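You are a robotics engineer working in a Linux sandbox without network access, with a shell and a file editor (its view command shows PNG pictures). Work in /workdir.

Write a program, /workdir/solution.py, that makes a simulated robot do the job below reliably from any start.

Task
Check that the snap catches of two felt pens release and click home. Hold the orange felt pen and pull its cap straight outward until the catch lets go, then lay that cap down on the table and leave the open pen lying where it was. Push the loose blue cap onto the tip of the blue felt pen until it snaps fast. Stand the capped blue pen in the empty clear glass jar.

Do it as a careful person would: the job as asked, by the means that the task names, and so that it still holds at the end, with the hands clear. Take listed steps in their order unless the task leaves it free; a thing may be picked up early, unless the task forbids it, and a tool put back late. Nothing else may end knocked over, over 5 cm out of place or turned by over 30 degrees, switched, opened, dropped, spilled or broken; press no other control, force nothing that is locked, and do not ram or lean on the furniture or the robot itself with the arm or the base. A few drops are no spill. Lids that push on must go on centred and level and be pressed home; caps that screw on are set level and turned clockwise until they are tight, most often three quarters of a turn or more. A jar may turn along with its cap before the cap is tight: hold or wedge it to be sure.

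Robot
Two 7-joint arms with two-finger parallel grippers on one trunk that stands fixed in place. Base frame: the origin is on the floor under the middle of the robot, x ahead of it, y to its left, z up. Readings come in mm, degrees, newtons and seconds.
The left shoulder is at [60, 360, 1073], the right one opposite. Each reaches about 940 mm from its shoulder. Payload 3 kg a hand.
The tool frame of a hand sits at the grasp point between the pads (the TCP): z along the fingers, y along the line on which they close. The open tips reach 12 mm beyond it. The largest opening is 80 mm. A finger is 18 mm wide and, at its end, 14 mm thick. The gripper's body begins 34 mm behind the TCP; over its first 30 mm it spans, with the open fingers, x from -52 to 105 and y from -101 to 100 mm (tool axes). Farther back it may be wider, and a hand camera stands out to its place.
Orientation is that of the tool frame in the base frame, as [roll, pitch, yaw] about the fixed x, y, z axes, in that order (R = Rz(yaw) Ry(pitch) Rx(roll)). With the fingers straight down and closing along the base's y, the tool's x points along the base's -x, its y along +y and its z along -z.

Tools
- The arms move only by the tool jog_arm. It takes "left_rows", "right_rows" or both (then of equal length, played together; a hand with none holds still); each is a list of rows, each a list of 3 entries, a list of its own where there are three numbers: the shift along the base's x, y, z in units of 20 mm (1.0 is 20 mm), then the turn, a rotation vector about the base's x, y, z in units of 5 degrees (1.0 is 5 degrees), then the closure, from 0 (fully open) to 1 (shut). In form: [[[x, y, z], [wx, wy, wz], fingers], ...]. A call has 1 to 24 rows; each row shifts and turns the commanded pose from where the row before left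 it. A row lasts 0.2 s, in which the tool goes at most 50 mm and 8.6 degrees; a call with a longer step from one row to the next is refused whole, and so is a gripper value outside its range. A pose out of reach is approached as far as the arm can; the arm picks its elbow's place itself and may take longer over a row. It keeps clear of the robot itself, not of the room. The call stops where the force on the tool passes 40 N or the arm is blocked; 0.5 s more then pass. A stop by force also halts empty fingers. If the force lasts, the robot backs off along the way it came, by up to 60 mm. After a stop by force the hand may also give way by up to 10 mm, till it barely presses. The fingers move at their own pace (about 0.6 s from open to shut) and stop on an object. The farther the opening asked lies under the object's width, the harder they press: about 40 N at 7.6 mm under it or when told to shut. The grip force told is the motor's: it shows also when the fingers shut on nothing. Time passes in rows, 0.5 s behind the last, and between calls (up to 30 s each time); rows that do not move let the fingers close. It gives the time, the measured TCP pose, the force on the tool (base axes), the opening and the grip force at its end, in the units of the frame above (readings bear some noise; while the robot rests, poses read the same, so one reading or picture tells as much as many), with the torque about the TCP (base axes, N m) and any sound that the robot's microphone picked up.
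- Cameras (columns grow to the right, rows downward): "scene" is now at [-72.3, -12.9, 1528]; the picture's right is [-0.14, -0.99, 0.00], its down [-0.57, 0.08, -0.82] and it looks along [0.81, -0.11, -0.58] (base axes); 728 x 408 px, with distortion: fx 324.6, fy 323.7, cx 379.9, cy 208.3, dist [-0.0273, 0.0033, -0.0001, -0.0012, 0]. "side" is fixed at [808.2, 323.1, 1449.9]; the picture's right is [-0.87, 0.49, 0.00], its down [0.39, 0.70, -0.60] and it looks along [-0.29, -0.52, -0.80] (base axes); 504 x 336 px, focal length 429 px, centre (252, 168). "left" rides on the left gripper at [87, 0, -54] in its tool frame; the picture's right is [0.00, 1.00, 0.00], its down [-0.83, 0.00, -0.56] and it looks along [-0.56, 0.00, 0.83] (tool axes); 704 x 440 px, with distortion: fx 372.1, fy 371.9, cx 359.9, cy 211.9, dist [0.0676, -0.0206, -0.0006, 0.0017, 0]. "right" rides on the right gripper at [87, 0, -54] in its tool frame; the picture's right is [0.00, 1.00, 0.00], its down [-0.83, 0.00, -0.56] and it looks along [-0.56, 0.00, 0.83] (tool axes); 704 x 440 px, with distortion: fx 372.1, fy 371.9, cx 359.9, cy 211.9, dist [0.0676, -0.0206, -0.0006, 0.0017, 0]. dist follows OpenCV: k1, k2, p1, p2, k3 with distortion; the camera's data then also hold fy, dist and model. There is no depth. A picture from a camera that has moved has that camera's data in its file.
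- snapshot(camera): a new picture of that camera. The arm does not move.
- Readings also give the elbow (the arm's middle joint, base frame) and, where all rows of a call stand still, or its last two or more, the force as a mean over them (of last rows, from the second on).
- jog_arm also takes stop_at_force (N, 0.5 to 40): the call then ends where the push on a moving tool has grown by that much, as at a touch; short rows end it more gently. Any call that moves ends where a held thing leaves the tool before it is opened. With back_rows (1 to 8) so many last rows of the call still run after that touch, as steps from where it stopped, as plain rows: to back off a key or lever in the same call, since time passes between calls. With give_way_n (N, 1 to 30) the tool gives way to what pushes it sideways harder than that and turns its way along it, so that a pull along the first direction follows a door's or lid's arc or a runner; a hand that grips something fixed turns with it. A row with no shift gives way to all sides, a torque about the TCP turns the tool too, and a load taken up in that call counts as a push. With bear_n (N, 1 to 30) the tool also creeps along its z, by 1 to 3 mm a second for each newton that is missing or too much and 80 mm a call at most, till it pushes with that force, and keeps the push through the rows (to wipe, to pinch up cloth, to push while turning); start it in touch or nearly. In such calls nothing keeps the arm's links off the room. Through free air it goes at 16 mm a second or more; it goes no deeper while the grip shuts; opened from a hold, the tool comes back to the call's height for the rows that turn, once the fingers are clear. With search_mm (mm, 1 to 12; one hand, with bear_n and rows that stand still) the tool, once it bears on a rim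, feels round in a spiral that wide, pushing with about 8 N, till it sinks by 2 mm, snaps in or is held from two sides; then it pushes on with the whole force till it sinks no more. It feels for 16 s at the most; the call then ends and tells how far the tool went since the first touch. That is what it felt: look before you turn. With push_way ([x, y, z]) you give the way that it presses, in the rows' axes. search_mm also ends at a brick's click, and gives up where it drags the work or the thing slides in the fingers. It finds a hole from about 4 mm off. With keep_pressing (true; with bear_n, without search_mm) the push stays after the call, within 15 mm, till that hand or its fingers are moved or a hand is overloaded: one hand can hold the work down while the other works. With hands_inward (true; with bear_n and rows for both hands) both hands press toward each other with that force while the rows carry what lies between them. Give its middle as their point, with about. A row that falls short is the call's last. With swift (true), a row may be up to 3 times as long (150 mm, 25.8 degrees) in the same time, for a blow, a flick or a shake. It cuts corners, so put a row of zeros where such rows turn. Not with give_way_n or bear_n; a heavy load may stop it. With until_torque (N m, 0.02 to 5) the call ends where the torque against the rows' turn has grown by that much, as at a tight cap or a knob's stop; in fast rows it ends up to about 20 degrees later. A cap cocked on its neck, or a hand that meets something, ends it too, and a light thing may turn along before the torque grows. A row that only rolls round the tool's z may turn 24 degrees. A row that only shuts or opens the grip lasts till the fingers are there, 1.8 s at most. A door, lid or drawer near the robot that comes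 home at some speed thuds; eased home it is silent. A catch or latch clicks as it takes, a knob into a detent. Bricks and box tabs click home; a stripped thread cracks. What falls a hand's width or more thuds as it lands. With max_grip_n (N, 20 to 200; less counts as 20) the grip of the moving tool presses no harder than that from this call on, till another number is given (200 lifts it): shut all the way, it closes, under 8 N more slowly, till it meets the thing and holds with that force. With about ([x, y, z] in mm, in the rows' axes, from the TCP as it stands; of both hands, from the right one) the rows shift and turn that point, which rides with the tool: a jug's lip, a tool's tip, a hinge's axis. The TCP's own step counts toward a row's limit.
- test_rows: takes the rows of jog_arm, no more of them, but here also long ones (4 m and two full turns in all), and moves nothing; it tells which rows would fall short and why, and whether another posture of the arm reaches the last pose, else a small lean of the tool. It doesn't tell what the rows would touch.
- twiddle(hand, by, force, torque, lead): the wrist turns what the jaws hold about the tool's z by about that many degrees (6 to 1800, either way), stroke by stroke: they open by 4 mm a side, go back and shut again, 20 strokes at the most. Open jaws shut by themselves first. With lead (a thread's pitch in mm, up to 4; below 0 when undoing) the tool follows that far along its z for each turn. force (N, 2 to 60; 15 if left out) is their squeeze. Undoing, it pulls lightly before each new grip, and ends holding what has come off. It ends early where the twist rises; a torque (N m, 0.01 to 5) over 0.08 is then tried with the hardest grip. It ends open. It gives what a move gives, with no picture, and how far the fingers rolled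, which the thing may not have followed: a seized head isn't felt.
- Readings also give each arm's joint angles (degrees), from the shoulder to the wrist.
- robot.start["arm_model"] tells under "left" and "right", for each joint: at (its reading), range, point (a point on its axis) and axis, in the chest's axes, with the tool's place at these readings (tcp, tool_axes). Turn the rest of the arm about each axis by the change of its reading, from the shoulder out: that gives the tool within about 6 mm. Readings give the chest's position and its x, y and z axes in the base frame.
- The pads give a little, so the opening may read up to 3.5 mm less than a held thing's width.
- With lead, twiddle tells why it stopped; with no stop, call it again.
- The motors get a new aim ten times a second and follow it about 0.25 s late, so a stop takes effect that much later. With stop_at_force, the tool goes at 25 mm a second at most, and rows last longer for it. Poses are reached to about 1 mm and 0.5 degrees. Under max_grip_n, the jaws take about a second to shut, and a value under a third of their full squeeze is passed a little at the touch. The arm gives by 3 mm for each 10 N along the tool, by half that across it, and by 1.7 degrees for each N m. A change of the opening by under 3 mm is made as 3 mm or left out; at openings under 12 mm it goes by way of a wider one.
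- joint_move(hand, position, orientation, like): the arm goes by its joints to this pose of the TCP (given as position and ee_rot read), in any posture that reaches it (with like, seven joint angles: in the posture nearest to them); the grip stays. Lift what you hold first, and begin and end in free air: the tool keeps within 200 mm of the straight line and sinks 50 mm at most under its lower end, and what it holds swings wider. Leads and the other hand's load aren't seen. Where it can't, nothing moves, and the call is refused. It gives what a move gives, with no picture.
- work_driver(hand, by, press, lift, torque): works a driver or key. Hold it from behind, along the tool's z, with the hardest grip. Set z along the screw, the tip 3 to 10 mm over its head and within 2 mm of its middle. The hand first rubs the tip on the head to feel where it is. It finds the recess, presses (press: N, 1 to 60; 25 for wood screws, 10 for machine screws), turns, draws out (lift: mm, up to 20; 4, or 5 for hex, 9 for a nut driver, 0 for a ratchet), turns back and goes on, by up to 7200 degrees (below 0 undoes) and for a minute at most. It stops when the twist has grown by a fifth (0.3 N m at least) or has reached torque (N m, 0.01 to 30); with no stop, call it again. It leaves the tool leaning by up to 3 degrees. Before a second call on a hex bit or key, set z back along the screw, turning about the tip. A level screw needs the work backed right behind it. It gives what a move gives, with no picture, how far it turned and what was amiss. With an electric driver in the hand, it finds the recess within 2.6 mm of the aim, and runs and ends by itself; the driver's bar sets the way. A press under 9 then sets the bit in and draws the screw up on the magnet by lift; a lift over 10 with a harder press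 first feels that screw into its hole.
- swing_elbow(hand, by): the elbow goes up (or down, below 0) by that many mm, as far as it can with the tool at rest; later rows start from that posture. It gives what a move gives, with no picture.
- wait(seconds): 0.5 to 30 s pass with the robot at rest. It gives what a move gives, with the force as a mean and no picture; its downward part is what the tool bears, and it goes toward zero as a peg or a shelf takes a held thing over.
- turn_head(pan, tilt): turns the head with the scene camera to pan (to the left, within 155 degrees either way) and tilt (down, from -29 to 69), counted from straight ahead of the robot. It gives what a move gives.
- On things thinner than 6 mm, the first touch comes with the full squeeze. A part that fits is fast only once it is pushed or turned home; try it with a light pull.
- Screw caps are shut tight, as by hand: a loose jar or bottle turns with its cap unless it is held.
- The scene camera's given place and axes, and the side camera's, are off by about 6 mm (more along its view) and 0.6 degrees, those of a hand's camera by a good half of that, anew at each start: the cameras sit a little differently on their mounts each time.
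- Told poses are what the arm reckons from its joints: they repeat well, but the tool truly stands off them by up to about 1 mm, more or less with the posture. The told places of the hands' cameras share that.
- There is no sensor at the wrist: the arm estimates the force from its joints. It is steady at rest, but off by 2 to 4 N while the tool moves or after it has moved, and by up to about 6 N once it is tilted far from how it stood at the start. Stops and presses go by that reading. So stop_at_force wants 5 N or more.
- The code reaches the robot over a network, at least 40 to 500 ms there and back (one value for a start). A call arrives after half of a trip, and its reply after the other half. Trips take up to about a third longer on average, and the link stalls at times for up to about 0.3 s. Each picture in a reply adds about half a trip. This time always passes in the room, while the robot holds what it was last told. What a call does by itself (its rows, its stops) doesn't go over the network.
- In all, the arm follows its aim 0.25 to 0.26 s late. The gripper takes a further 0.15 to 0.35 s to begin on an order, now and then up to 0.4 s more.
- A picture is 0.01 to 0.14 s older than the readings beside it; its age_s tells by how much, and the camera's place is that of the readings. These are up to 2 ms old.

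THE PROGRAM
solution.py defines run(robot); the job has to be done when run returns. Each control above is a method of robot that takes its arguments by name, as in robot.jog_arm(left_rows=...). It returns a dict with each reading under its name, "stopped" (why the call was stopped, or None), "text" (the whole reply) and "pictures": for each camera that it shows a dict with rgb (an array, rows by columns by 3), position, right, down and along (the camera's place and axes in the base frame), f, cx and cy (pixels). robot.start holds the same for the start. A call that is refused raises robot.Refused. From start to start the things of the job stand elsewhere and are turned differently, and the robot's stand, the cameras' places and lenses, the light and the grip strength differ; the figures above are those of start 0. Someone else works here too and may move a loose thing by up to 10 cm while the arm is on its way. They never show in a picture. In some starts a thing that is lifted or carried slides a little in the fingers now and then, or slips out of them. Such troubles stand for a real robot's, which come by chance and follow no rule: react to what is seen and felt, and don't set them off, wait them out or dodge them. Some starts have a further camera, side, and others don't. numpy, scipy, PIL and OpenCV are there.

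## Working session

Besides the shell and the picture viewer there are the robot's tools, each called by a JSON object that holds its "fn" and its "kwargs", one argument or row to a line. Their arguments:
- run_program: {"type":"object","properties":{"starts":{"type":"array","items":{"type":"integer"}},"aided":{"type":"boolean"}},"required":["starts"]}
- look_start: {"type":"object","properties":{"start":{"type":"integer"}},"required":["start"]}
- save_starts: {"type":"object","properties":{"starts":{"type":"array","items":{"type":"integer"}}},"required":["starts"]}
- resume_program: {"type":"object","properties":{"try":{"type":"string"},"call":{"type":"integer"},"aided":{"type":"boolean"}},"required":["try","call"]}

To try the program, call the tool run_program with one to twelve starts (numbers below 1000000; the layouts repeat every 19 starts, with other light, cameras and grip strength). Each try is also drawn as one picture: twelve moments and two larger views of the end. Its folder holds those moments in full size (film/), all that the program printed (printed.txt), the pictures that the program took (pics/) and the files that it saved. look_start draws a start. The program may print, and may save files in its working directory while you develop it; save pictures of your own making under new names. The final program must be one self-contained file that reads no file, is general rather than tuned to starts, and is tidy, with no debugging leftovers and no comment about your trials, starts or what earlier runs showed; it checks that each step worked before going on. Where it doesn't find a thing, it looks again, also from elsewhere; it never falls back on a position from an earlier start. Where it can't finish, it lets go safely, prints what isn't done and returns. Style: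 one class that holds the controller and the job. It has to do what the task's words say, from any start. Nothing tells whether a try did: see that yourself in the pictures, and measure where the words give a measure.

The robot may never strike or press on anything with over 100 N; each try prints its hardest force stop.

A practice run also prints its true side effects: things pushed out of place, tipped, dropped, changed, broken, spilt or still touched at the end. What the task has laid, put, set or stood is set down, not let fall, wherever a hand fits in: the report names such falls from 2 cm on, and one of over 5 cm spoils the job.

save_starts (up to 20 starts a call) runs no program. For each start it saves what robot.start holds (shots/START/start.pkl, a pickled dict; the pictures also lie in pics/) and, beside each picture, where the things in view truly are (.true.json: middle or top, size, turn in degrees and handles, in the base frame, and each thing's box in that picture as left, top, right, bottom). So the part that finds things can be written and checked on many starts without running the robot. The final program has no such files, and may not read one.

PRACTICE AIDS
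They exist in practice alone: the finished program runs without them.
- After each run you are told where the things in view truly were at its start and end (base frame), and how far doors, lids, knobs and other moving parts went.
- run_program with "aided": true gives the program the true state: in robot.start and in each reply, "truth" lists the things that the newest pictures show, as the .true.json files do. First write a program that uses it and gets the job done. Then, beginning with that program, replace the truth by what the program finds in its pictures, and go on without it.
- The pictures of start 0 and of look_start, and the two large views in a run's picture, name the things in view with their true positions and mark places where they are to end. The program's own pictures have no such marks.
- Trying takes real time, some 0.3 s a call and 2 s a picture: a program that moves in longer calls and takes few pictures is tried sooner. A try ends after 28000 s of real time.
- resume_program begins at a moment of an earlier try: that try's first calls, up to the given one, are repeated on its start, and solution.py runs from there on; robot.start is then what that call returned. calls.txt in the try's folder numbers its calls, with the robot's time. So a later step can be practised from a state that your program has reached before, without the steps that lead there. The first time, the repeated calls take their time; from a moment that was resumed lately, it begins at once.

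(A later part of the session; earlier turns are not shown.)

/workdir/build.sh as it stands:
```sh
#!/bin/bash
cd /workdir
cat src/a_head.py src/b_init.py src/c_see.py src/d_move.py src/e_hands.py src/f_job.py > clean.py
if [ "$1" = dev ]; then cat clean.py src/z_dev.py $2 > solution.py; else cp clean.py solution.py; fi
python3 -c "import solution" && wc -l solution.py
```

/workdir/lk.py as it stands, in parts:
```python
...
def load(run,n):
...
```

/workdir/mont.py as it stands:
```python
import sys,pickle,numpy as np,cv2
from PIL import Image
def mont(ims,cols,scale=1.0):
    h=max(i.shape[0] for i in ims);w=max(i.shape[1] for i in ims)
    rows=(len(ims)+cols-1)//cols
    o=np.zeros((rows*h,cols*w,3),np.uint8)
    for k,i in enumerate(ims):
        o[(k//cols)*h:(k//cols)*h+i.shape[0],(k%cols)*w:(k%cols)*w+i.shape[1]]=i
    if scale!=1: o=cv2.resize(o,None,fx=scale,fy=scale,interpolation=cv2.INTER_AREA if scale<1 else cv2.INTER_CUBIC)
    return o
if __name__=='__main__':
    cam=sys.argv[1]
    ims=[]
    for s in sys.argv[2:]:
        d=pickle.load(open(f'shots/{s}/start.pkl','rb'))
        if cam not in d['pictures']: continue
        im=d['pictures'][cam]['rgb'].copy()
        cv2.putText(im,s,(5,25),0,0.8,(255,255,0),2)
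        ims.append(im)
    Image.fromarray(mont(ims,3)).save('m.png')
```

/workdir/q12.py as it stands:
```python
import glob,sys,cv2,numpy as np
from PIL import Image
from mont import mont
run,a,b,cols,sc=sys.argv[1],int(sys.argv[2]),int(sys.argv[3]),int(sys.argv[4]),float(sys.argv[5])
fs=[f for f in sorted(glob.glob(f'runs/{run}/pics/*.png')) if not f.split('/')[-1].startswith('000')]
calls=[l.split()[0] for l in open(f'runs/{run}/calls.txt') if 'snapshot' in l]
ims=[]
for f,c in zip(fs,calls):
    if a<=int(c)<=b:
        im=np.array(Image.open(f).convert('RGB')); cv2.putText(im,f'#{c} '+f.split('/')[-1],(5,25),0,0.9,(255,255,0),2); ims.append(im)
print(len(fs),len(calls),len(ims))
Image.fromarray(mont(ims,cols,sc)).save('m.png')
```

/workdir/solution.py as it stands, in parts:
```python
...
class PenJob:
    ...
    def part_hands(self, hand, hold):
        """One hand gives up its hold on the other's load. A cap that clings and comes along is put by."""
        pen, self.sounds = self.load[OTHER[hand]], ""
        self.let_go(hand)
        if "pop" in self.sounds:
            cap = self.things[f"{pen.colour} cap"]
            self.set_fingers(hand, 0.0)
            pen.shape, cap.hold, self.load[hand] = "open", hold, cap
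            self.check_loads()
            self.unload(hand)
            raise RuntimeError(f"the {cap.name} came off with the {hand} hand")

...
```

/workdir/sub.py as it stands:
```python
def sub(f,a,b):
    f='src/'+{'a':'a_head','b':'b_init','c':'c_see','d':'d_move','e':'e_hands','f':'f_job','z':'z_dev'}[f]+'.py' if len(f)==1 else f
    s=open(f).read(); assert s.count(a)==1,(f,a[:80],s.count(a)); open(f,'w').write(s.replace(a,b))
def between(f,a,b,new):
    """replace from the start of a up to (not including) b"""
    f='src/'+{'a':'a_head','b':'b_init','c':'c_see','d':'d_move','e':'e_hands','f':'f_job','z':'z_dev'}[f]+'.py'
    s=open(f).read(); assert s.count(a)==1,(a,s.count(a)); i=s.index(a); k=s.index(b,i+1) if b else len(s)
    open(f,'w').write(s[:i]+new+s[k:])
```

{"fn": "resume_program", "kwargs": {
  "try": "042_start2024",
  "call": 162
}}

```text
start 2024: the program ran to its end; ended at 334 s after 106 calls; force stops 0; side effects: none; picture: runs/049_start2024/film.png
truly, at the start (base frame, mm): felt pen middle [666.0, 196.0, 727.0], turned -90.0 degrees; felt pen middle [666.0, -100.0, 727.0], turned -90.0 degrees; water jar top [681.0, 110.0, 724.0], turned -145.0 degrees; felt pen lid middle [650.0, -30.0, 739.0], turned -90.0 degrees; felt pen lid middle [615.0, 194.0, 728.0], turned -90.0 degrees; spin art machine on-off key middle [863.0, -321.0, 755.0], slid to -0.0 (shut 0.0, open 4.0); water jar middle [681.0, 110.0, 762.0], turned -145.0 degrees; wooden disc middle [896.0, -102.0, 722.0], turned -90.0 degrees; rechargeable cell middle [985.0, -189.0, 768.0], turned -90.0 degrees; spin art machine turntable middle [985.0, -315.0, 758.0], turned to 0.0 degrees (shut 0.0, open 360.0); spin art machine middle [967.0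, -306.0, 769.0], turned -90.0 degrees
truly, at the end (base frame, mm): felt pen middle [675.0, 197.0, 727.0], turned -87.0 degrees; felt pen middle [684.0, 110.0, 788.0], turned 101.0 degrees; water jar top [681.0, 110.0, 724.0], turned -145.0 degrees; felt pen lid middle [684.0, 110.0, 840.0], turned 84.0 degrees; felt pen lid middle [670.0, 257.0, 728.0], turned 120.0 degrees; water jar middle [681.0, 110.0, 762.0], turned -145.0 degrees; spin art machine on-off key middle [863.0, -321.0, 755.0], slid to -0.0 (shut 0.0, open 4.0); blank plywood gift tag middle [880.0, 218.0, 721.0], turned -90.0 degrees; wooden disc middle [896.0, -102.0, 722.0], turned -90.0 degrees; scratch art board middle [892.0, 390.0, 721.0], turned -90.0 degrees; rechargeable cell middle [985.0, -189.0, 768.0], turned -90.0 degrees; ink pad middle [972.0, 218.0, 726.0], turned -90.0 degrees; craft stick frame middle [920.0, 50.0, 722.0], turned -90.0 degrees; spin art machine turntable middle [985.0, -315.0, 758.0], turned to 0.0 degrees (shut 0.0, open 360.0); wooden stylus middle [952.0, 390.0, 724.0], turned -90.0 degrees; spin art machine middle [967.0, -306.0, 769.0], turned -90.0 degrees
truly, parts that move: spin art machine on-off key slides from 0 (shut) to 4 (open) mm: -0 at the start, -0 to -0 on the way, -0 at the end; spin art machine turntable turns from 0 (shut) to 360 (open) degrees: 0 at the start, 0 to 0 on the way, 0 at the end; spin art machine paint arm turns from 0 (shut) to 90 (open) degrees: 0 at the start, 0 to 0 on the way, 0 at the end; spin art machine red paint pump slides from 0 (shut) to 4 (open) mm: -0 at the start, -0 to -0 on the way, -0 at the end; glue gun trigger slides from 0 (shut) to 8 (open) mm: -0 at the start, -0 to -0 on the way, -0 at the end; glue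 gun on-off key slides from 0 (shut) to 4 (open) mm: -0 at the start, -0 to -0 on the way, -0 at the end
Clings: blue cap
Setback: the blue cap came off with the left hand
The job is done.
```

```bash
cd /workdir; ./build.sh; awk 'length>104{print FILENAME": "FNR": "length}' solution.py; grep -nE "open\(|pickle|import os|debug|TODO" solution.py; python3 -m pyflakes solution.py 2>&1 | head
```

```text
1634 solution.py
solution.py: 1310: 106
python3.13: No module named pyflakes
```

```bash
cd /workdir; python3 - <<'E'
from sub import *
sub('e','''        """One hand gives up its hold on the other's load. A cap that clings and comes along is put by."""
''','''        """Gives up a hold on the other hand's load. A cap that clings and comes along is laid down."""
''')
E
./build.sh; awk 'length>104{print FILENAME": "FNR": "length}' solution.py; cp solution.py clean_v10.py; rm -rf src_v10pre; cp -r src src_v10
```

```text
1634 solution.py
```

{"fn": "run_program", "kwargs": {
  "starts": [300,301,302,303,304,305,306,307,308,309,310,311]
}}

```text
start 300: the program ran to its end; ended at 320 s after 295 calls; force stops 1, the hardest at 40 N; side effects: none; picture: runs/050_start300/film.png
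truly, at the start (base frame, mm): felt pen middle [716.0, 96.0, 727.0], turned -90.0 degrees; felt pen middle [716.0, -200.0, 727.0], turned -90.0 degrees; water jar top [674.0, -60.0, 724.0], turned 163.0 degrees; felt pen lid middle [700.0, -130.0, 739.0], turned -90.0 degrees; water jar middle [674.0, -60.0, 762.0], turned 163.0 degrees; felt pen lid middle [665.0, 94.0, 728.0], turned -90.0 degrees; spin art machine on-off key middle [913.0, -421.0, 755.0], slid to -0.0 (shut 0.0, open 4.0); wooden disc middle [946.0, -202.0, 722.0], turned -90.0 degrees; rechargeable cell middle [1035.0, -289.0, 768.0], turned -90.0 degrees
truly, at the end (base frame, mm): felt pen middle [715.0, 105.0, 727.0], turned -87.0 degrees; felt pen middle [684.0, -52.0, 788.0], turned 75.0 degrees; water jar top [684.0, -50.0, 724.0], turned 156.0 degrees; felt pen lid middle [684.0, -52.0, 840.0], turned -162.0 degrees; water jar middle [684.0, -50.0, 762.0], turned 156.0 degrees; felt pen lid middle [715.0, 35.0, 728.0], turned -60.0 degrees; blank plywood gift tag middle [930.0, 118.0, 721.0], turned -90.0 degrees; wooden disc middle [946.0, -202.0, 722.0], turned -90.0 degrees
truly, parts that move: spin art machine on-off key slides from 0 (shut) to 4 (open) mm: -0 at the start, -0 to -0 on the way, -0 at the end; glue gun trigger slides from 0 (shut) to 8 (open) mm: -0 at the start, -0 to -0 on the way, -0 at the end; glue gun on-off key slides from 0 (shut) to 4 (open) mm: -0 at the start, -0 to -0 on the way, -0 at the end; spin art machine turntable turns from 0 (shut) to 360 (open) degrees: 0 at the start, 0 to 0 on the way, 0 at the end
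Setback: the blue pen slipped out of the right hand.
Setback: the blue cap sat askew in the right hand.
Setback: the blue pen slipped out of the left hand.
Setback: the blue cap sat askew in the right hand.
The job is done.

start 301: the program ran to its end; ended at 202 s after 143 calls; force stops 0; side effects: none; picture: runs/050_start301/film.png
truly, at the start (base frame, mm): felt pen middle [716.0, 146.0, 727.0], turned -90.0 degrees; felt pen middle [716.0, -150.0, 727.0], turned -90.0 degrees; water jar top [689.0, -5.0, 724.0], turned 16.0 degrees; felt pen lid middle [700.0, -80.0, 739.0], turned -90.0 degrees; felt pen lid middle [665.0, 144.0, 728.0], turned -90.0 degrees; water jar middle [689.0, -5.0, 762.0], turned 16.0 degrees
truly, at the end (base frame, mm): felt pen middle [715.0, 149.0, 727.0], turned -87.0 degrees; felt pen middle [690.0, -2.0, 788.0], turned -139.0 degrees; water jar top [689.0, -5.0, 724.0], turned 16.0 degrees; felt pen lid middle [690.0, -2.0, 840.0], turned 119.0 degrees; felt pen lid middle [660.0, 97.0, 728.0], turned -120.0 degrees; water jar middle [689.0, -5.0, 762.0], turned 16.0 degrees; blank plywood gift tag middle [930.0, 168.0, 721.0], turned -90.0 degrees; wooden disc middle [946.0, -152.0, 722.0], turned -90.0 degrees; spin art machine on-off key middle [913.0, -371.0, 755.0], slid to -0.0 (shut 0.0, open 4.0)
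truly, parts that move: spin art machine on-off key slides from 0 (shut) to 4 (open) mm: -0 at the start, -0 to -0 on the way, -0 at the end; glue gun on-off key slides from 0 (shut) to 4 (open) mm: -0 at the start, -0 to -0 on the way, -0 at the end; spin art machine turntable turns from 0 (shut) to 360 (open) degrees: 0 at the start, 0 to 0 on the way, 0 at the end; spin art machine paint arm turns from 0 (shut) to 90 (open) degrees: 0 at the start, 0 to 0 on the way, 0 at the end; glue gun trigger slides from 0 (shut) to 8 (open) mm: -0 at the start, -0 to -0 on the way, -0 at the end
The job is done.

start 302: the program ran to its end; ended at 185 s after 142 calls; force stops 0; side effects: none; picture: runs/050_start302/film.png
truly, at the start (base frame, mm): felt pen middle [666.0, 146.0, 727.0], turned -90.0 degrees; felt pen middle [666.0, -150.0, 727.0], turned -90.0 degrees; water jar top [792.0, -121.0, 724.0], turned 177.0 degrees; felt pen lid middle [615.0, 144.0, 728.0], turned -90.0 degrees; felt pen lid middle [650.0, -80.0, 739.0], turned -90.0 degrees; water jar middle [792.0, -121.0, 762.0], turned 177.0 degrees; spin art machine on-off key middle [863.0, -371.0, 755.0], slid to -0.0 (shut 0.0, open 4.0); blank plywood gift tag middle [880.0, 168.0, 721.0], turned -90.0 degrees; wooden disc middle [896.0, -152.0, 722.0], turned -90.0 degrees; rechargeable cell middle [985.0, -239.0, 768.0], turned -90.0 degrees; scratch art board middle [892.0, 340.0, 721.0], turned -90.0 degrees; ink pad middle [972.0, 168.0, 726.0], turned -90.0 degrees; spin art machine turntable middle [985.0, -365.0, 758.0], turned to 0.0 degrees (shut 0.0, open 360.0); spin art machine middle [967.0, -356.0, 769.0], turned -90.0 degrees; craft stick frame middle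 [920.0, 0.0, 722.0], turned -90.0 degrees; wooden stylus middle [952.0, 340.0, 724.0], turned -90.0 degrees
truly, at the end (base frame, mm): felt pen middle [665.0, 146.0, 727.0], turned -87.0 degrees; felt pen middle [790.0, -120.0, 788.0], turned -69.0 degrees; water jar top [792.0, -121.0, 724.0], turned 177.0 degrees; felt pen lid middle [790.0, -120.0, 840.0], turned -62.0 degrees; felt pen lid middle [668.0, 25.0, 728.0], turned 60.0 degrees; water jar middle [792.0, -121.0, 762.0], turned 177.0 degrees; blank plywood gift tag middle [880.0, 168.0, 721.0], turned -90.0 degrees; wooden disc middle [896.0, -152.0, 722.0], turned -90.0 degrees
truly, parts that move: spin art machine on-off key slides from 0 (shut) to 4 (open) mm: -0 at the start, -0 to -0 on the way, -0 at the end; spin art machine turntable turns from 0 (shut) to 360 (open) degrees: 0 at the start, 0 to 0 on the way, 0 at the end; glue gun on-off key slides from 0 (shut) to 4 (open) mm: -0 at the start, -0 to -0 on the way, -0 at the end; spin art machine paint arm turns from 0 (shut) to 90 (open) degrees: 0 at the start, 0 to 0 on the way, 0 at the end; spin art machine red paint pump slides from 0 (shut) to 4 (open) mm: -0 at the start, -0 to -0 on the way, -0 at the end
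The job is done.

start 303: the program ran to its end; ended at 154 s after 143 calls; force stops 0; side effects: none; picture: runs/050_start303/film.png
truly, at the start (base frame, mm): felt pen middle [666.0, 197.0, 727.0], turned -90.0 degrees; felt pen middle [666.0, -100.0, 727.0], turned -90.0 degrees; water jar top [743.0, 112.0, 724.0], turned -105.0 degrees; felt pen lid middle [615.0, 194.0, 728.0], turned -90.0 degrees; felt pen lid middle [650.0, -30.0, 739.0], turned -90.0 degrees; water jar middle [743.0, 112.0, 762.0], turned -105.0 degrees; blank plywood gift tag middle [880.0, 218.0, 721.0], turned -90.0 degrees; scratch art board middle [892.0, 390.0, 721.0], turned -90.0 degrees; spin art machine on-off key middle [863.0, -321.0, 755.0], slid to -0.0 (shut 0.0, open 4.0)
truly, at the end (base frame, mm): felt pen middle [664.0, 200.0, 727.0], turned -87.0 degrees; felt pen middle [741.0, 113.0, 788.0], turned 100.0 degrees; water jar top [743.0, 112.0, 724.0], turned -105.0 degrees; felt pen lid middle [742.0, 112.0, 840.0], turned -110.0 degrees; water jar middle [743.0, 112.0, 762.0], turned -105.0 degrees; felt pen lid middle [667.0, 36.0, 728.0], turned 0.0 degrees; blank plywood gift tag middle [880.0, 218.0, 721.0], turned -90.0 degrees; wooden disc middle [896.0, -102.0, 722.0], turned -90.0 degrees; spin art machine on-off key middle [863.0, -321.0, 755.0], slid to -0.0 (shut 0.0, open 4.0)
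truly, parts that move: spin art machine on-off key slides from 0 (shut) to 4 (open) mm: -0 at the start, -0 to -0 on the way, -0 at the end; spin art machine turntable turns from 0 (shut) to 360 (open) degrees: 0 at the start, 0 to 0 on the way, 0 at the end; glue gun on-off key slides from 0 (shut) to 4 (open) mm: -0 at the start, -0 to -0 on the way, -0 at the end; glue gun trigger slides from 0 (shut) to 8 (open) mm: -0 at the start, -0 to -0 on the way, -0 at the end
The job is done.

start 304: the program ran to its end; ended at 171 s after 145 calls; force stops 0; side effects: none; picture: runs/050_start304/film.png
truly, at the start (base frame, mm): felt pen middle [666.0, 96.0, 727.0], turned -90.0 degrees; felt pen middle [666.0, -200.0, 727.0], turned -90.0 degrees; water jar top [740.0, -109.0, 724.0], turned -16.0 degrees; felt pen lid middle [615.0, 94.0, 728.0], turned -90.0 degrees; felt pen lid middle [650.0, -130.0, 739.0], turned -90.0 degrees; water jar middle [740.0, -109.0, 762.0], turned -16.0 degrees; blank plywood gift tag middle [880.0, 118.0, 721.0], turned -90.0 degrees
truly, at the end (base frame, mm): felt pen middle [666.0, 99.0, 727.0], turned -88.0 degrees; felt pen middle [739.0, -106.0, 788.0], turned -143.0 degrees; water jar top [740.0, -109.0, 724.0], turned -16.0 degrees; felt pen lid middle [738.0, -106.0, 840.0], turned -110.0 degrees; felt pen lid middle [672.0, 15.0, 728.0], turned 1.0 degrees; water jar middle [740.0, -109.0, 762.0], turned -16.0 degrees; blank plywood gift tag middle [880.0, 118.0, 721.0], turned -90.0 degrees; wooden disc middle [896.0, -202.0, 722.0], turned -90.0 degrees
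truly, parts that move: spin art machine on-off key slides from 0 (shut) to 4 (open) mm: -0 at the start, -0 to -0 on the way, -0 at the end; glue gun trigger slides from 0 (shut) to 8 (open) mm: -0 at the start, -0 to -0 on the way, -0 at the end; glue gun on-off key slides from 0 (shut) to 4 (open) mm: -0 at the start, -0 to -0 on the way, -0 at the end; spin art machine turntable turns from 0 (shut) to 360 (open) degrees: 0 at the start, 0 to 0 on the way, 0 at the end; spin art machine paint arm turns from 0 (shut) to 90 (open) degrees: 0 at the start, 0 to 0 on the way, 0 at the end; spin art machine red paint pump slides from 0 (shut) to 4 (open) mm: -0 at the start, -0 to -0 on the way, -0 at the end
The job is done.

start 305: the program ran to its end; ended at 236 s after 173 calls; force stops 0; side effects: none; picture: runs/050_start305/film.png
truly, at the start (base frame, mm): felt pen middle [716.0, 146.0, 727.0], turned -90.0 degrees; felt pen middle [716.0, -150.0, 727.0], turned -90.0 degrees; water jar top [743.0, 218.0, 724.0], turned 79.0 degrees; felt pen lid middle [700.0, -80.0, 739.0], turned -90.0 degrees; water jar middle [743.0, 218.0, 762.0], turned 79.0 degrees; felt pen lid middle [665.0, 144.0, 728.0], turned -90.0 degrees
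truly, at the end (base frame, mm): felt pen middle [708.0, 146.0, 727.0], turned -86.0 degrees; felt pen middle [744.0, 221.0, 788.0], turned -160.0 degrees; water jar top [743.0, 218.0, 724.0], turned 79.0 degrees; felt pen lid middle [744.0, 221.0, 840.0], turned -147.0 degrees; water jar middle [743.0, 218.0, 762.0], turned 79.0 degrees; felt pen lid middle [720.0, 88.0, 728.0], turned 120.0 degrees; blank plywood gift tag middle [930.0, 168.0, 721.0], turned -90.0 degrees; spin art machine on-off key middle [913.0, -371.0, 755.0], slid to -0.0 (shut 0.0, open 4.0); wooden disc middle [946.0, -152.0, 722.0], turned -90.0 degrees; scratch art board middle [942.0, 340.0, 721.0], turned -90.0 degrees; rechargeable cell middle [1035.0, -239.0, 768.0], turned -90.0 degrees; ink pad middle [1022.0, 168.0, 726.0], turned -90.0 degrees; wooden stylus middle [1002.0, 340.0, 724.0], turned -90.0 degrees; craft stick frame middle [970.0, 0.0, 722.0], turned -90.0 degrees
truly, parts that move: spin art machine on-off key slides from 0 (shut) to 4 (open) mm: -0 at the start, -0 to -0 on the way, -0 at the end; spin art machine turntable turns from 0 (shut) to 360 (open) degrees: 0 at the start, 0 to 0 on the way, 0 at the end; glue gun on-off key slides from 0 (shut) to 4 (open) mm: -0 at the start, -0 to -0 on the way, -0 at the end; glue gun trigger slides from 0 (shut) to 8 (open) mm: -0 at the start, -0 to -0 on the way, -0 at the end
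The job is done.

start 306: the program ran to its end; ended at 229 s after 147 calls; force stops 0; side effects: none; picture: runs/050_start306/film.png
truly, at the start (base frame, mm): felt pen middle [316.0, 146.0, 727.0], turned -90.0 degrees; felt pen middle [316.0, -150.0, 727.0], turned -90.0 degrees; water jar top [468.0, 64.0, 724.0], turned -171.0 degrees; rechargeable cell middle [635.0, -239.0, 768.0], turned -90.0 degrees; spin art machine turntable middle [635.0, -365.0, 758.0], turned to 0.0 degrees (shut 0.0, open 360.0); spin art machine middle [617.0, -356.0, 769.0], turned -90.0 degrees; wooden disc middle [646.0, -152.0, 722.0], turned -90.0 degrees; scratch art board middle [542.0, 340.0, 721.0], turned -90.0 degrees; blank plywood gift tag middle [530.0, 168.0, 721.0], turned -90.0 degrees; glue gun trigger middle [675.0, -26.0, 812.0], slid to -0.0 (shut 0.0, open 8.0); spin art machine paint arm middle [717.0, -482.0, 831.0], turned to 0.0 degrees (shut 0.0, open 90.0); wooden disc middle [546.0, -152.0, 722.0], turned -90.0 degrees; star resin mould middle [790.0, -312.0, 725.0], turned -90.0 degrees; water jar middle [468.0, 64.0, 762.0], turned -171.0 degrees; spin art machine blue paint pump middle [766.0, -482.0, 860.0], slid to -0.0 (shut 0.0, open 4.0); wooden stylus middle [602.0, 340.0, 724.0], turned -90.0 degrees
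truly, at the end (base frame, mm): felt pen middle [316.0, 149.0, 727.0], turned -87.0 degrees; felt pen middle [472.0, 66.0, 788.0], turned -90.0 degrees; water jar top [468.0, 64.0, 724.0], turned -171.0 degrees; felt pen lid middle [473.0, 67.0, 840.0], turned -140.0 degrees; felt pen lid middle [311.0, 34.0, 728.0], turned 120.0 degrees; water jar middle [468.0, 64.0, 762.0], turned -171.0 degrees; wooden disc middle [546.0, -152.0, 722.0], turned -90.0 degrees; blank plywood gift tag middle [530.0, 168.0, 721.0], turned -90.0 degrees; spin art machine on-off key middle [513.0, -371.0, 755.0], slid to -0.0 (shut 0.0, open 4.0); craft stick frame middle [570.0, 0.0, 722.0], turned -90.0 degrees; rechargeable cell middle [635.0, -239.0, 768.0], turned -90.0 degrees; glue gun trigger middle [675.0, -26.0, 812.0], slid to -0.0 (shut 0.0, open 8.0); wooden disc middle [646.0, -152.0, 722.0], turned -90.0 degrees; glue gun middle [675.0, -7.0, 796.0], turned -90.0 degrees; glue gun on-off key middle [675.0, -29.0, 753.0], slid to -0.0 (shut 0.0, open 4.0); scratch art board middle [542.0, 340.0, 721.0], turned -90.0 degrees
truly, parts that move: spin art machine turntable turns from 0 (shut) to 360 (open) degrees: 0 at the start, 0 to 0 on the way, 0 at the end; glue gun trigger slides from 0 (shut) to 8 (open) mm: -0 at the start, -0 to -0 on the way, -0 at the end; spin art machine paint arm turns from 0 (shut) to 90 (open) degrees: 0 at the start, 0 to 0 on the way, 0 at the end; spin art machine blue paint pump slides from 0 (shut) to 4 (open) mm: -0 at the start, -0 to -0 on the way, -0 at the end; spin art machine on-off key slides from 0 (shut) to 4 (open) mm: -0 at the start, -0 to -0 on the way, -0 at the end; glue gun on-off key slides from 0 (shut) to 4 (open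) mm: -0 at the start, -0 to -0 on the way, -0 at the end
The job is done.

start 307: the program ran to its end; ended at 202 s after 170 calls; force stops 0; side effects: none; picture: runs/050_start307/film.png
truly, at the start (base frame, mm): felt pen middle [716.0, 96.0, 727.0], turned -90.0 degrees; felt pen middle [716.0, -200.0, 727.0], turned -90.0 degrees; water jar top [845.0, -199.0, 724.0], turned -135.0 degrees; felt pen lid middle [665.0, 94.0, 728.0], turned -90.0 degrees; felt pen lid middle [700.0, -130.0, 739.0], turned -90.0 degrees
truly, at the end (base frame, mm): felt pen middle [714.0, 98.0, 727.0], turned -87.0 degrees; felt pen middle [841.0, -201.0, 788.0], turned 60.0 degrees; water jar top [845.0, -199.0, 724.0], turned -135.0 degrees; felt pen lid middle [841.0, -201.0, 839.0], turned -93.0 degrees; felt pen lid middle [695.0, -6.0, 728.0], turned -30.0 degrees; water jar middle [845.0, -199.0, 762.0], turned -135.0 degrees; blank plywood gift tag middle [930.0, 118.0, 721.0], turned -90.0 degrees; wooden disc middle [946.0, -202.0, 722.0], turned -90.0 degrees
truly, parts that move: spin art machine on-off key slides from 0 (shut) to 4 (open) mm: -0 at the start, -0 to -0 on the way, -0 at the end; glue gun on-off key slides from 0 (shut) to 4 (open) mm: -0 at the start, -0 to -0 on the way, -0 at the end; spin art machine turntable turns from 0 (shut) to 360 (open) degrees: 0 at the start, 0 to 0 on the way, 0 at the end; glue gun trigger slides from 0 (shut) to 8 (open) mm: -0 at the start, -0 to -0 on the way, -0 at the end
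The job is done.

start 308: the program ran to its end; ended at 225 s after 171 calls; force stops 0; side effects: none; picture: runs/050_start308/film.png
truly, at the start (base frame, mm): felt pen middle [716.0, 96.0, 727.0], turned -90.0 degrees; felt pen middle [716.0, -200.0, 727.0], turned -90.0 degrees; water jar top [832.0, -90.0, 724.0], turned 62.0 degrees; felt pen lid middle [665.0, 94.0, 728.0], turned -90.0 degrees; felt pen lid middle [700.0, -130.0, 739.0], turned -90.0 degrees; water jar middle [832.0, -90.0, 762.0], turned 62.0 degrees; scratch art board middle [942.0, 290.0, 721.0], turned -90.0 degrees; spin art machine on-off key middle [913.0, -421.0, 755.0], slid to -0.0 (shut 0.0, open 4.0); blank plywood gift tag middle [930.0, 118.0, 721.0], turned -90.0 degrees
truly, at the end (base frame, mm): felt pen middle [716.0, 96.0, 727.0], turned -87.0 degrees; felt pen middle [828.0, -93.0, 788.0], turned 90.0 degrees; water jar top [832.0, -90.0, 724.0], turned 62.0 degrees; felt pen lid middle [828.0, -93.0, 840.0], turned -83.0 degrees; felt pen lid middle [696.0, -6.0, 728.0], turned -30.0 degrees; water jar middle [832.0, -90.0, 762.0], turned 62.0 degrees; blank plywood gift tag middle [930.0, 118.0, 721.0], turned -90.0 degrees; wooden disc middle [946.0, -202.0, 722.0], turned -90.0 degrees
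truly, parts that move: spin art machine on-off key slides from 0 (shut) to 4 (open) mm: -0 at the start, -0 to -0 on the way, -0 at the end; glue gun trigger slides from 0 (shut) to 8 (open) mm: -0 at the start, -0 to -0 on the way, -0 at the end; glue gun on-off key slides from 0 (shut) to 4 (open) mm: -0 at the start, -0 to -0 on the way, -0 at the end; spin art machine turntable turns from 0 (shut) to 360 (open) degrees: 0 at the start, 0 to 0 on the way, 0 at the end
The job is done.

start 309: the program ran to its end; ended at 250 s after 200 calls; force stops 0; side effects: none; picture: runs/050_start309/film.png
truly, at the start (base frame, mm): felt pen middle [716.0, 147.0, 727.0], turned -90.0 degrees; felt pen middle [716.0, -150.0, 727.0], turned -90.0 degrees; water jar top [822.0, 60.0, 724.0], turned -42.0 degrees; felt pen lid middle [665.0, 144.0, 728.0], turned -90.0 degrees; felt pen lid middle [700.0, -80.0, 739.0], turned -90.0 degrees; water jar middle [822.0, 60.0, 762.0], turned -42.0 degrees; spin art machine on-off key middle [913.0, -371.0, 755.0], slid to -0.0 (shut 0.0, open 4.0); wooden disc middle [946.0, -152.0, 722.0], turned -90.0 degrees
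truly, at the end (base frame, mm): felt pen middle [714.0, 148.0, 727.0], turned -87.0 degrees; felt pen middle [817.0, 61.0, 788.0], turned -96.0 degrees; water jar top [822.0, 60.0, 724.0], turned -42.0 degrees; felt pen lid middle [816.0, 62.0, 840.0], turned 169.0 degrees; felt pen lid middle [695.0, -16.0, 728.0], turned -30.0 degrees; water jar middle [822.0, 60.0, 762.0], turned -42.0 degrees; wooden disc middle [946.0, -152.0, 722.0], turned -90.0 degrees; blank plywood gift tag middle [930.0, 168.0, 721.0], turned -90.0 degrees; spin art machine on-off key middle [913.0, -371.0, 755.0], slid to -0.0 (shut 0.0, open 4.0)
truly, parts that move: spin art machine on-off key slides from 0 (shut) to 4 (open) mm: -0 at the start, -0 to -0 on the way, -0 at the end; glue gun trigger slides from 0 (shut) to 8 (open) mm: -0 at the start, -0 to -0 on the way, -0 at the end; glue gun on-off key slides from 0 (shut) to 4 (open) mm: -0 at the start, -0 to -0 on the way, -0 at the end; spin art machine turntable turns from 0 (shut) to 360 (open) degrees: 0 at the start, 0 to 0 on the way, 0 at the end; spin art machine paint arm turns from 0 (shut) to 90 (open) degrees: 0 at the start, 0 to 0 on the way, 0 at the end
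Setback: the blue cap slipped out of the left hand.
The job is done.

start 310: the program ran to its end; ended at 165 s after 148 calls; force stops 0; side effects: none; picture: runs/050_start310/film.png
truly, at the start (base frame, mm): felt pen middle [716.0, 146.0, 727.0], turned -90.0 degrees; felt pen middle [716.0, -150.0, 727.0], turned -90.0 degrees; water jar top [814.0, 17.0, 724.0], turned -39.0 degrees; felt pen lid middle [700.0, -80.0, 739.0], turned -90.0 degrees; felt pen lid middle [665.0, 144.0, 728.0], turned -90.0 degrees; spin art machine on-off key middle [913.0, -371.0, 755.0], slid to -0.0 (shut 0.0, open 4.0); water jar middle [814.0, 17.0, 762.0], turned -39.0 degrees; wooden disc middle [946.0, -152.0, 722.0], turned -90.0 degrees
truly, at the end (base frame, mm): felt pen middle [715.0, 148.0, 727.0], turned -87.0 degrees; felt pen middle [810.0, 20.0, 788.0], turned -60.0 degrees; water jar top [814.0, 17.0, 724.0], turned -39.0 degrees; felt pen lid middle [809.0, 21.0, 840.0], turned -77.0 degrees; felt pen lid middle [696.0, -15.0, 728.0], turned -30.0 degrees; water jar middle [814.0, 17.0, 762.0], turned -39.0 degrees; blank plywood gift tag middle [930.0, 168.0, 721.0], turned -90.0 degrees; spin art machine on-off key middle [913.0, -371.0, 755.0], slid to -0.0 (shut 0.0, open 4.0); wooden disc middle [946.0, -152.0, 722.0], turned -90.0 degrees; scratch art board middle [942.0, 340.0, 721.0], turned -90.0 degrees; rechargeable cell middle [1035.0, -239.0, 768.0], turned -90.0 degrees; ink pad middle [1022.0, 168.0, 726.0], turned -90.0 degrees; wooden stylus middle [1002.0, 340.0, 724.0], turned -90.0 degrees; craft stick frame middle [970.0, 0.0, 722.0], turned -90.0 degrees; spin art machine turntable middle [1035.0, -365.0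, 758.0], turned to 0.0 degrees (shut 0.0, open 360.0); wooden disc middle [1046.0, -152.0, 722.0], turned -90.0 degrees
truly, parts that move: spin art machine on-off key slides from 0 (shut) to 4 (open) mm: -0 at the start, -0 to -0 on the way, -0 at the end; glue gun trigger slides from 0 (shut) to 8 (open) mm: -0 at the start, -0 to -0 on the way, -0 at the end; glue gun on-off key slides from 0 (shut) to 4 (open) mm: -0 at the start, -0 to -0 on the way, -0 at the end; spin art machine turntable turns from 0 (shut) to 360 (open) degrees: 0 at the start, 0 to 0 on the way, 0 at the end
The job is done.

start 311: the program ran to its end; ended at 771 s after 762 calls; force stops 0; side effects: felt pen on the floor; felt pen/cap on the floor; felt pen/cap on the floor; felt pen/cap was dropped, not set down; picture: runs/050_start311/film.png
truly, at the start (base frame, mm): felt pen middle [716.0, 146.0, 727.0], turned -90.0 degrees; felt pen middle [716.0, -150.0, 727.0], turned -90.0 degrees; water jar top [772.0, -63.0, 724.0], turned 65.0 degrees; felt pen lid middle [700.0, -80.0, 739.0], turned -90.0 degrees; felt pen lid middle [665.0, 144.0, 728.0], turned -90.0 degrees; water jar middle [772.0, -63.0, 762.0], turned 65.0 degrees
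truly, at the end (base frame, mm): felt pen middle [715.0, 147.0, 727.0], turned -87.0 degrees; felt pen middle [523.0, -17.0, 13.0], turned 77.0 degrees; water jar top [772.0, -63.0, 724.0], turned 65.0 degrees; water jar middle [772.0, -63.0, 762.0], turned 65.0 degrees
truly, parts that move: spin art machine on-off key slides from 0 (shut) to 4 (open) mm: -0 at the start, -0 to -0 on the way, -0 at the end; glue gun trigger slides from 0 (shut) to 8 (open) mm: -0 at the start, -0 to -0 on the way, -0 at the end; glue gun on-off key slides from 0 (shut) to 4 (open) mm: -0 at the start, -0 to -0 on the way, -0 at the end; spin art machine turntable turns from 0 (shut) to 360 (open) degrees: 0 at the start, 0 to 0 on the way, 0 at the end; spin art machine paint arm turns from 0 (shut) to 90 (open) degrees: 0 at the start, 0 to 0 on the way, 0 at the end; spin art machine red paint pump slides from 0 (shut) to 4 (open) mm: -0 at the start, -0 to -0 on the way, -0 at the end
Setback: the blue cap slipped out of the left hand.
Setback: the blue pen slipped out of the left hand.
Setback: the blue pen slipped out of the right hand.
Setback: the blue pen was not found.
Setback: the blue pen was not found.
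Setback: the blue pen was not found.
Setback: the blue pen was not found.
Setback: the blue pen was not found.
Setback: the blue pen was not found.
Setback: the blue pen was not found.
Setback: the blue pen was not found.
Setback: the blue pen was not found.
Setback: the blue pen was not found.
Setback: the blue pen was not found.
Setback: the blue pen was not found.
Setback: the blue pen was not found.
Setback: the blue pen was not found.
Setback: the blue pen was not found.
Setback: the blue pen was not found.
Setback: the blue pen was not found.
Not done: standing the blue pen in the jar.
```

View /workdir/runs/050_start311/film.png

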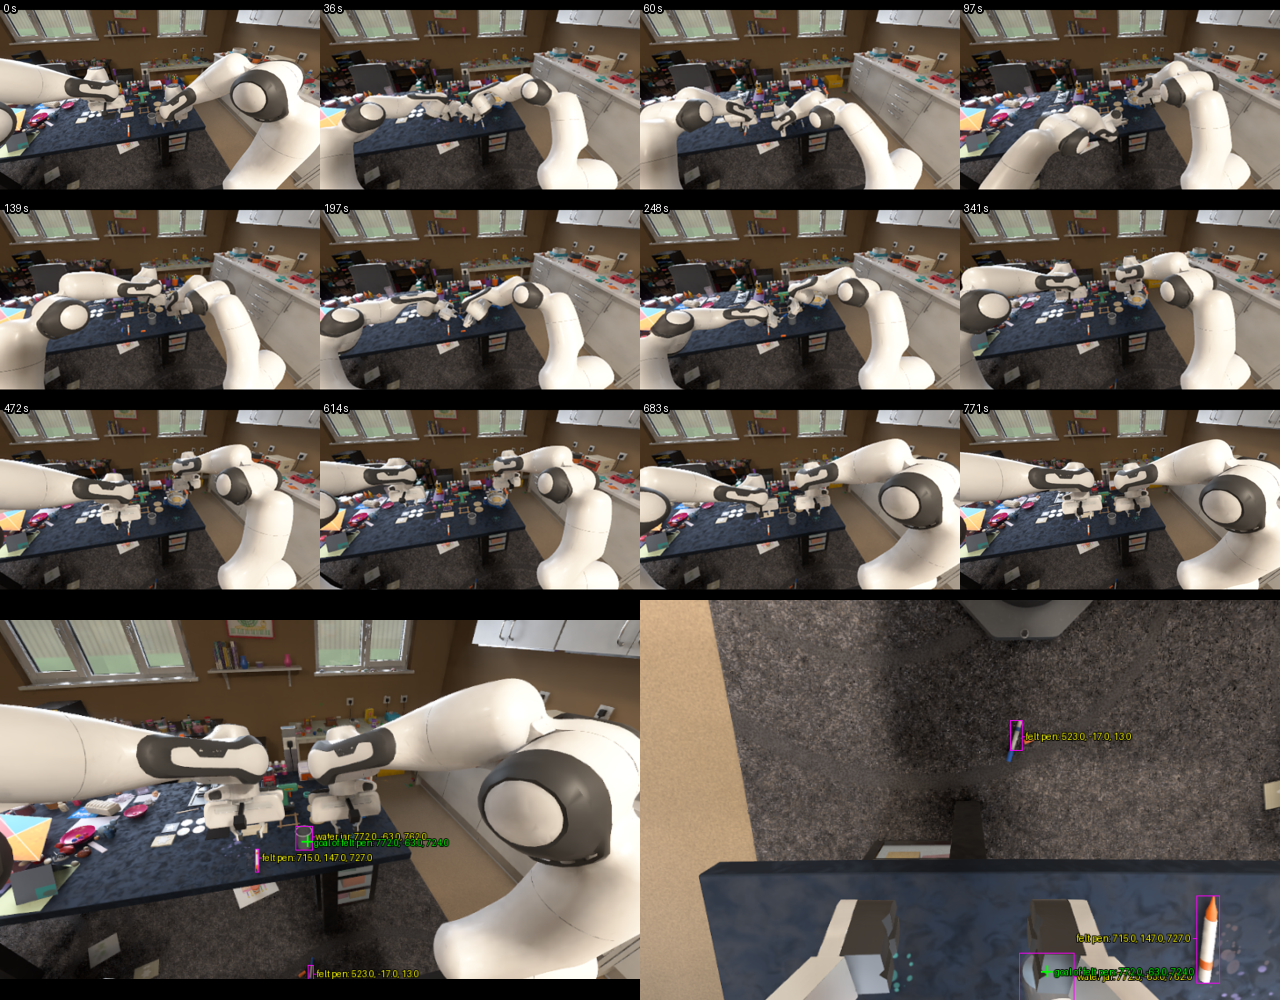

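```bash
cd /workdir; ls runs/050_start311/pics/*.png | wc -l; awk '{printf "%s:%s:%s ", $1,$2,substr($4,1,4)}' runs/050_start311/calls.txt | tr ' ' '\n' | grep snap | cut -d: -f1,2 | head -90 | tr '\n' ' '; cat slips.py | head -40
```

```text
223
1:0.1 2:0.6 3:0.9 4:1.3 7:6.6 10:8.1 14:14.1 17:15.7 23:23.4 31:33.5 32:34.1 34:36.0 45:55.2 51:63.2 52:63.6 57:69.4 63:77.8 64:78.2 67:80.1 70:82.6 75:91.0 78:93.5 84:101.2 90:111.3 93:112.9 99:120.6 109:135.3 115:139.1 118:142.7 121:146.9 124:148.6 130:157.0 131:157.5 138:167.5 139:168.1 141:169.8 157:194.6 158:195.1 160:196.9 167:206.1 177:219.9 180:222.4 185:230.4 188:231.9 194:240.1 199:248.6 200:249.1 202:250.9 209:261.0 219:275.2 222:277.3 225:280.1 228:282.2 231:285.3 234:287.4 237:289.8 240:291.7 243:295.1 246:297.8 251:304.5 254:306.6 257:309.4 260:311.5 263:314.4 266:316.5 269:319.1 272:321.0 275:324.2 278:327.1 283:333.3 286:335.4 289:338.3 292:340.2 295:343.2 298:345.4 301:347.9 304:349.6 307:353.0 310:355.9 315:362.2 318:364.4 321:367.2 324:369.2 327:372.0 330:374.2 333:376.6 336:378.5 339:381.7 342:384.6 347:390.8 import glob,re,os
for f in sorted(glob.glob('runs/0*/log.txt')):
    L=open(f).read().split('\n')
    for i,l in enumerate(L):
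        m=re.match(r'Setback: the (.*) slipped out of the (\w+)',l)
        if m:
            st=[x for x in L[:i] if '>>' in x][-1]; sz=[x for x in L[:i] if 'seized' in x][-1]
            lg=next((x for x in L[i:] if 'let go '+m.group(2) in x),'')
            dt=next((x for x in L[i:] if 'detect '+m.group(1) in x and float(x.split(m.group(1))[1].split()[0])>.6),'')
            print(f.split('/')[1],m.group(1),m.group(2),'| seized',sz[1:7],'|',st[1:7],st.split('>>')[1],'|',lg[1:7],lg.split(m.group(2))[-1].split(']')[0],'->',dt.split(' at ')[-1][:55])
```

```bash
cd /workdir; python3 q12.py 050_start311 157 237 4 0.5; sed -n 200,222p runs/050_start311/calls.txt | tr '\n' ';'
```

```text
219 219 20
200 249.1 s snapshot;201 250.8 s jog_arm;202 250.9 s snapshot;203 252.3 s jog_arm;204 254.8 s jog_arm;205 256.1 s jog_arm;206 257.3 s jog_arm;207 259.2 s jog_arm;208 260.8 s jog_arm;209 261.0 s snapshot;210 261.6 s test_rows;211 265.2 s jog_arm;212 265.4 s test_rows;213 266.9 s jog_arm;214 268.4 s jog_arm;215 269.6 s jog_arm;216 271.2 s jog_arm;217 271.4 s test_rows;218 275.1 s jog_arm;219 275.2 s snapshot;220 275.7 s test_rows;221 277.2 s jog_arm;222 277.3 s snapshot;
```

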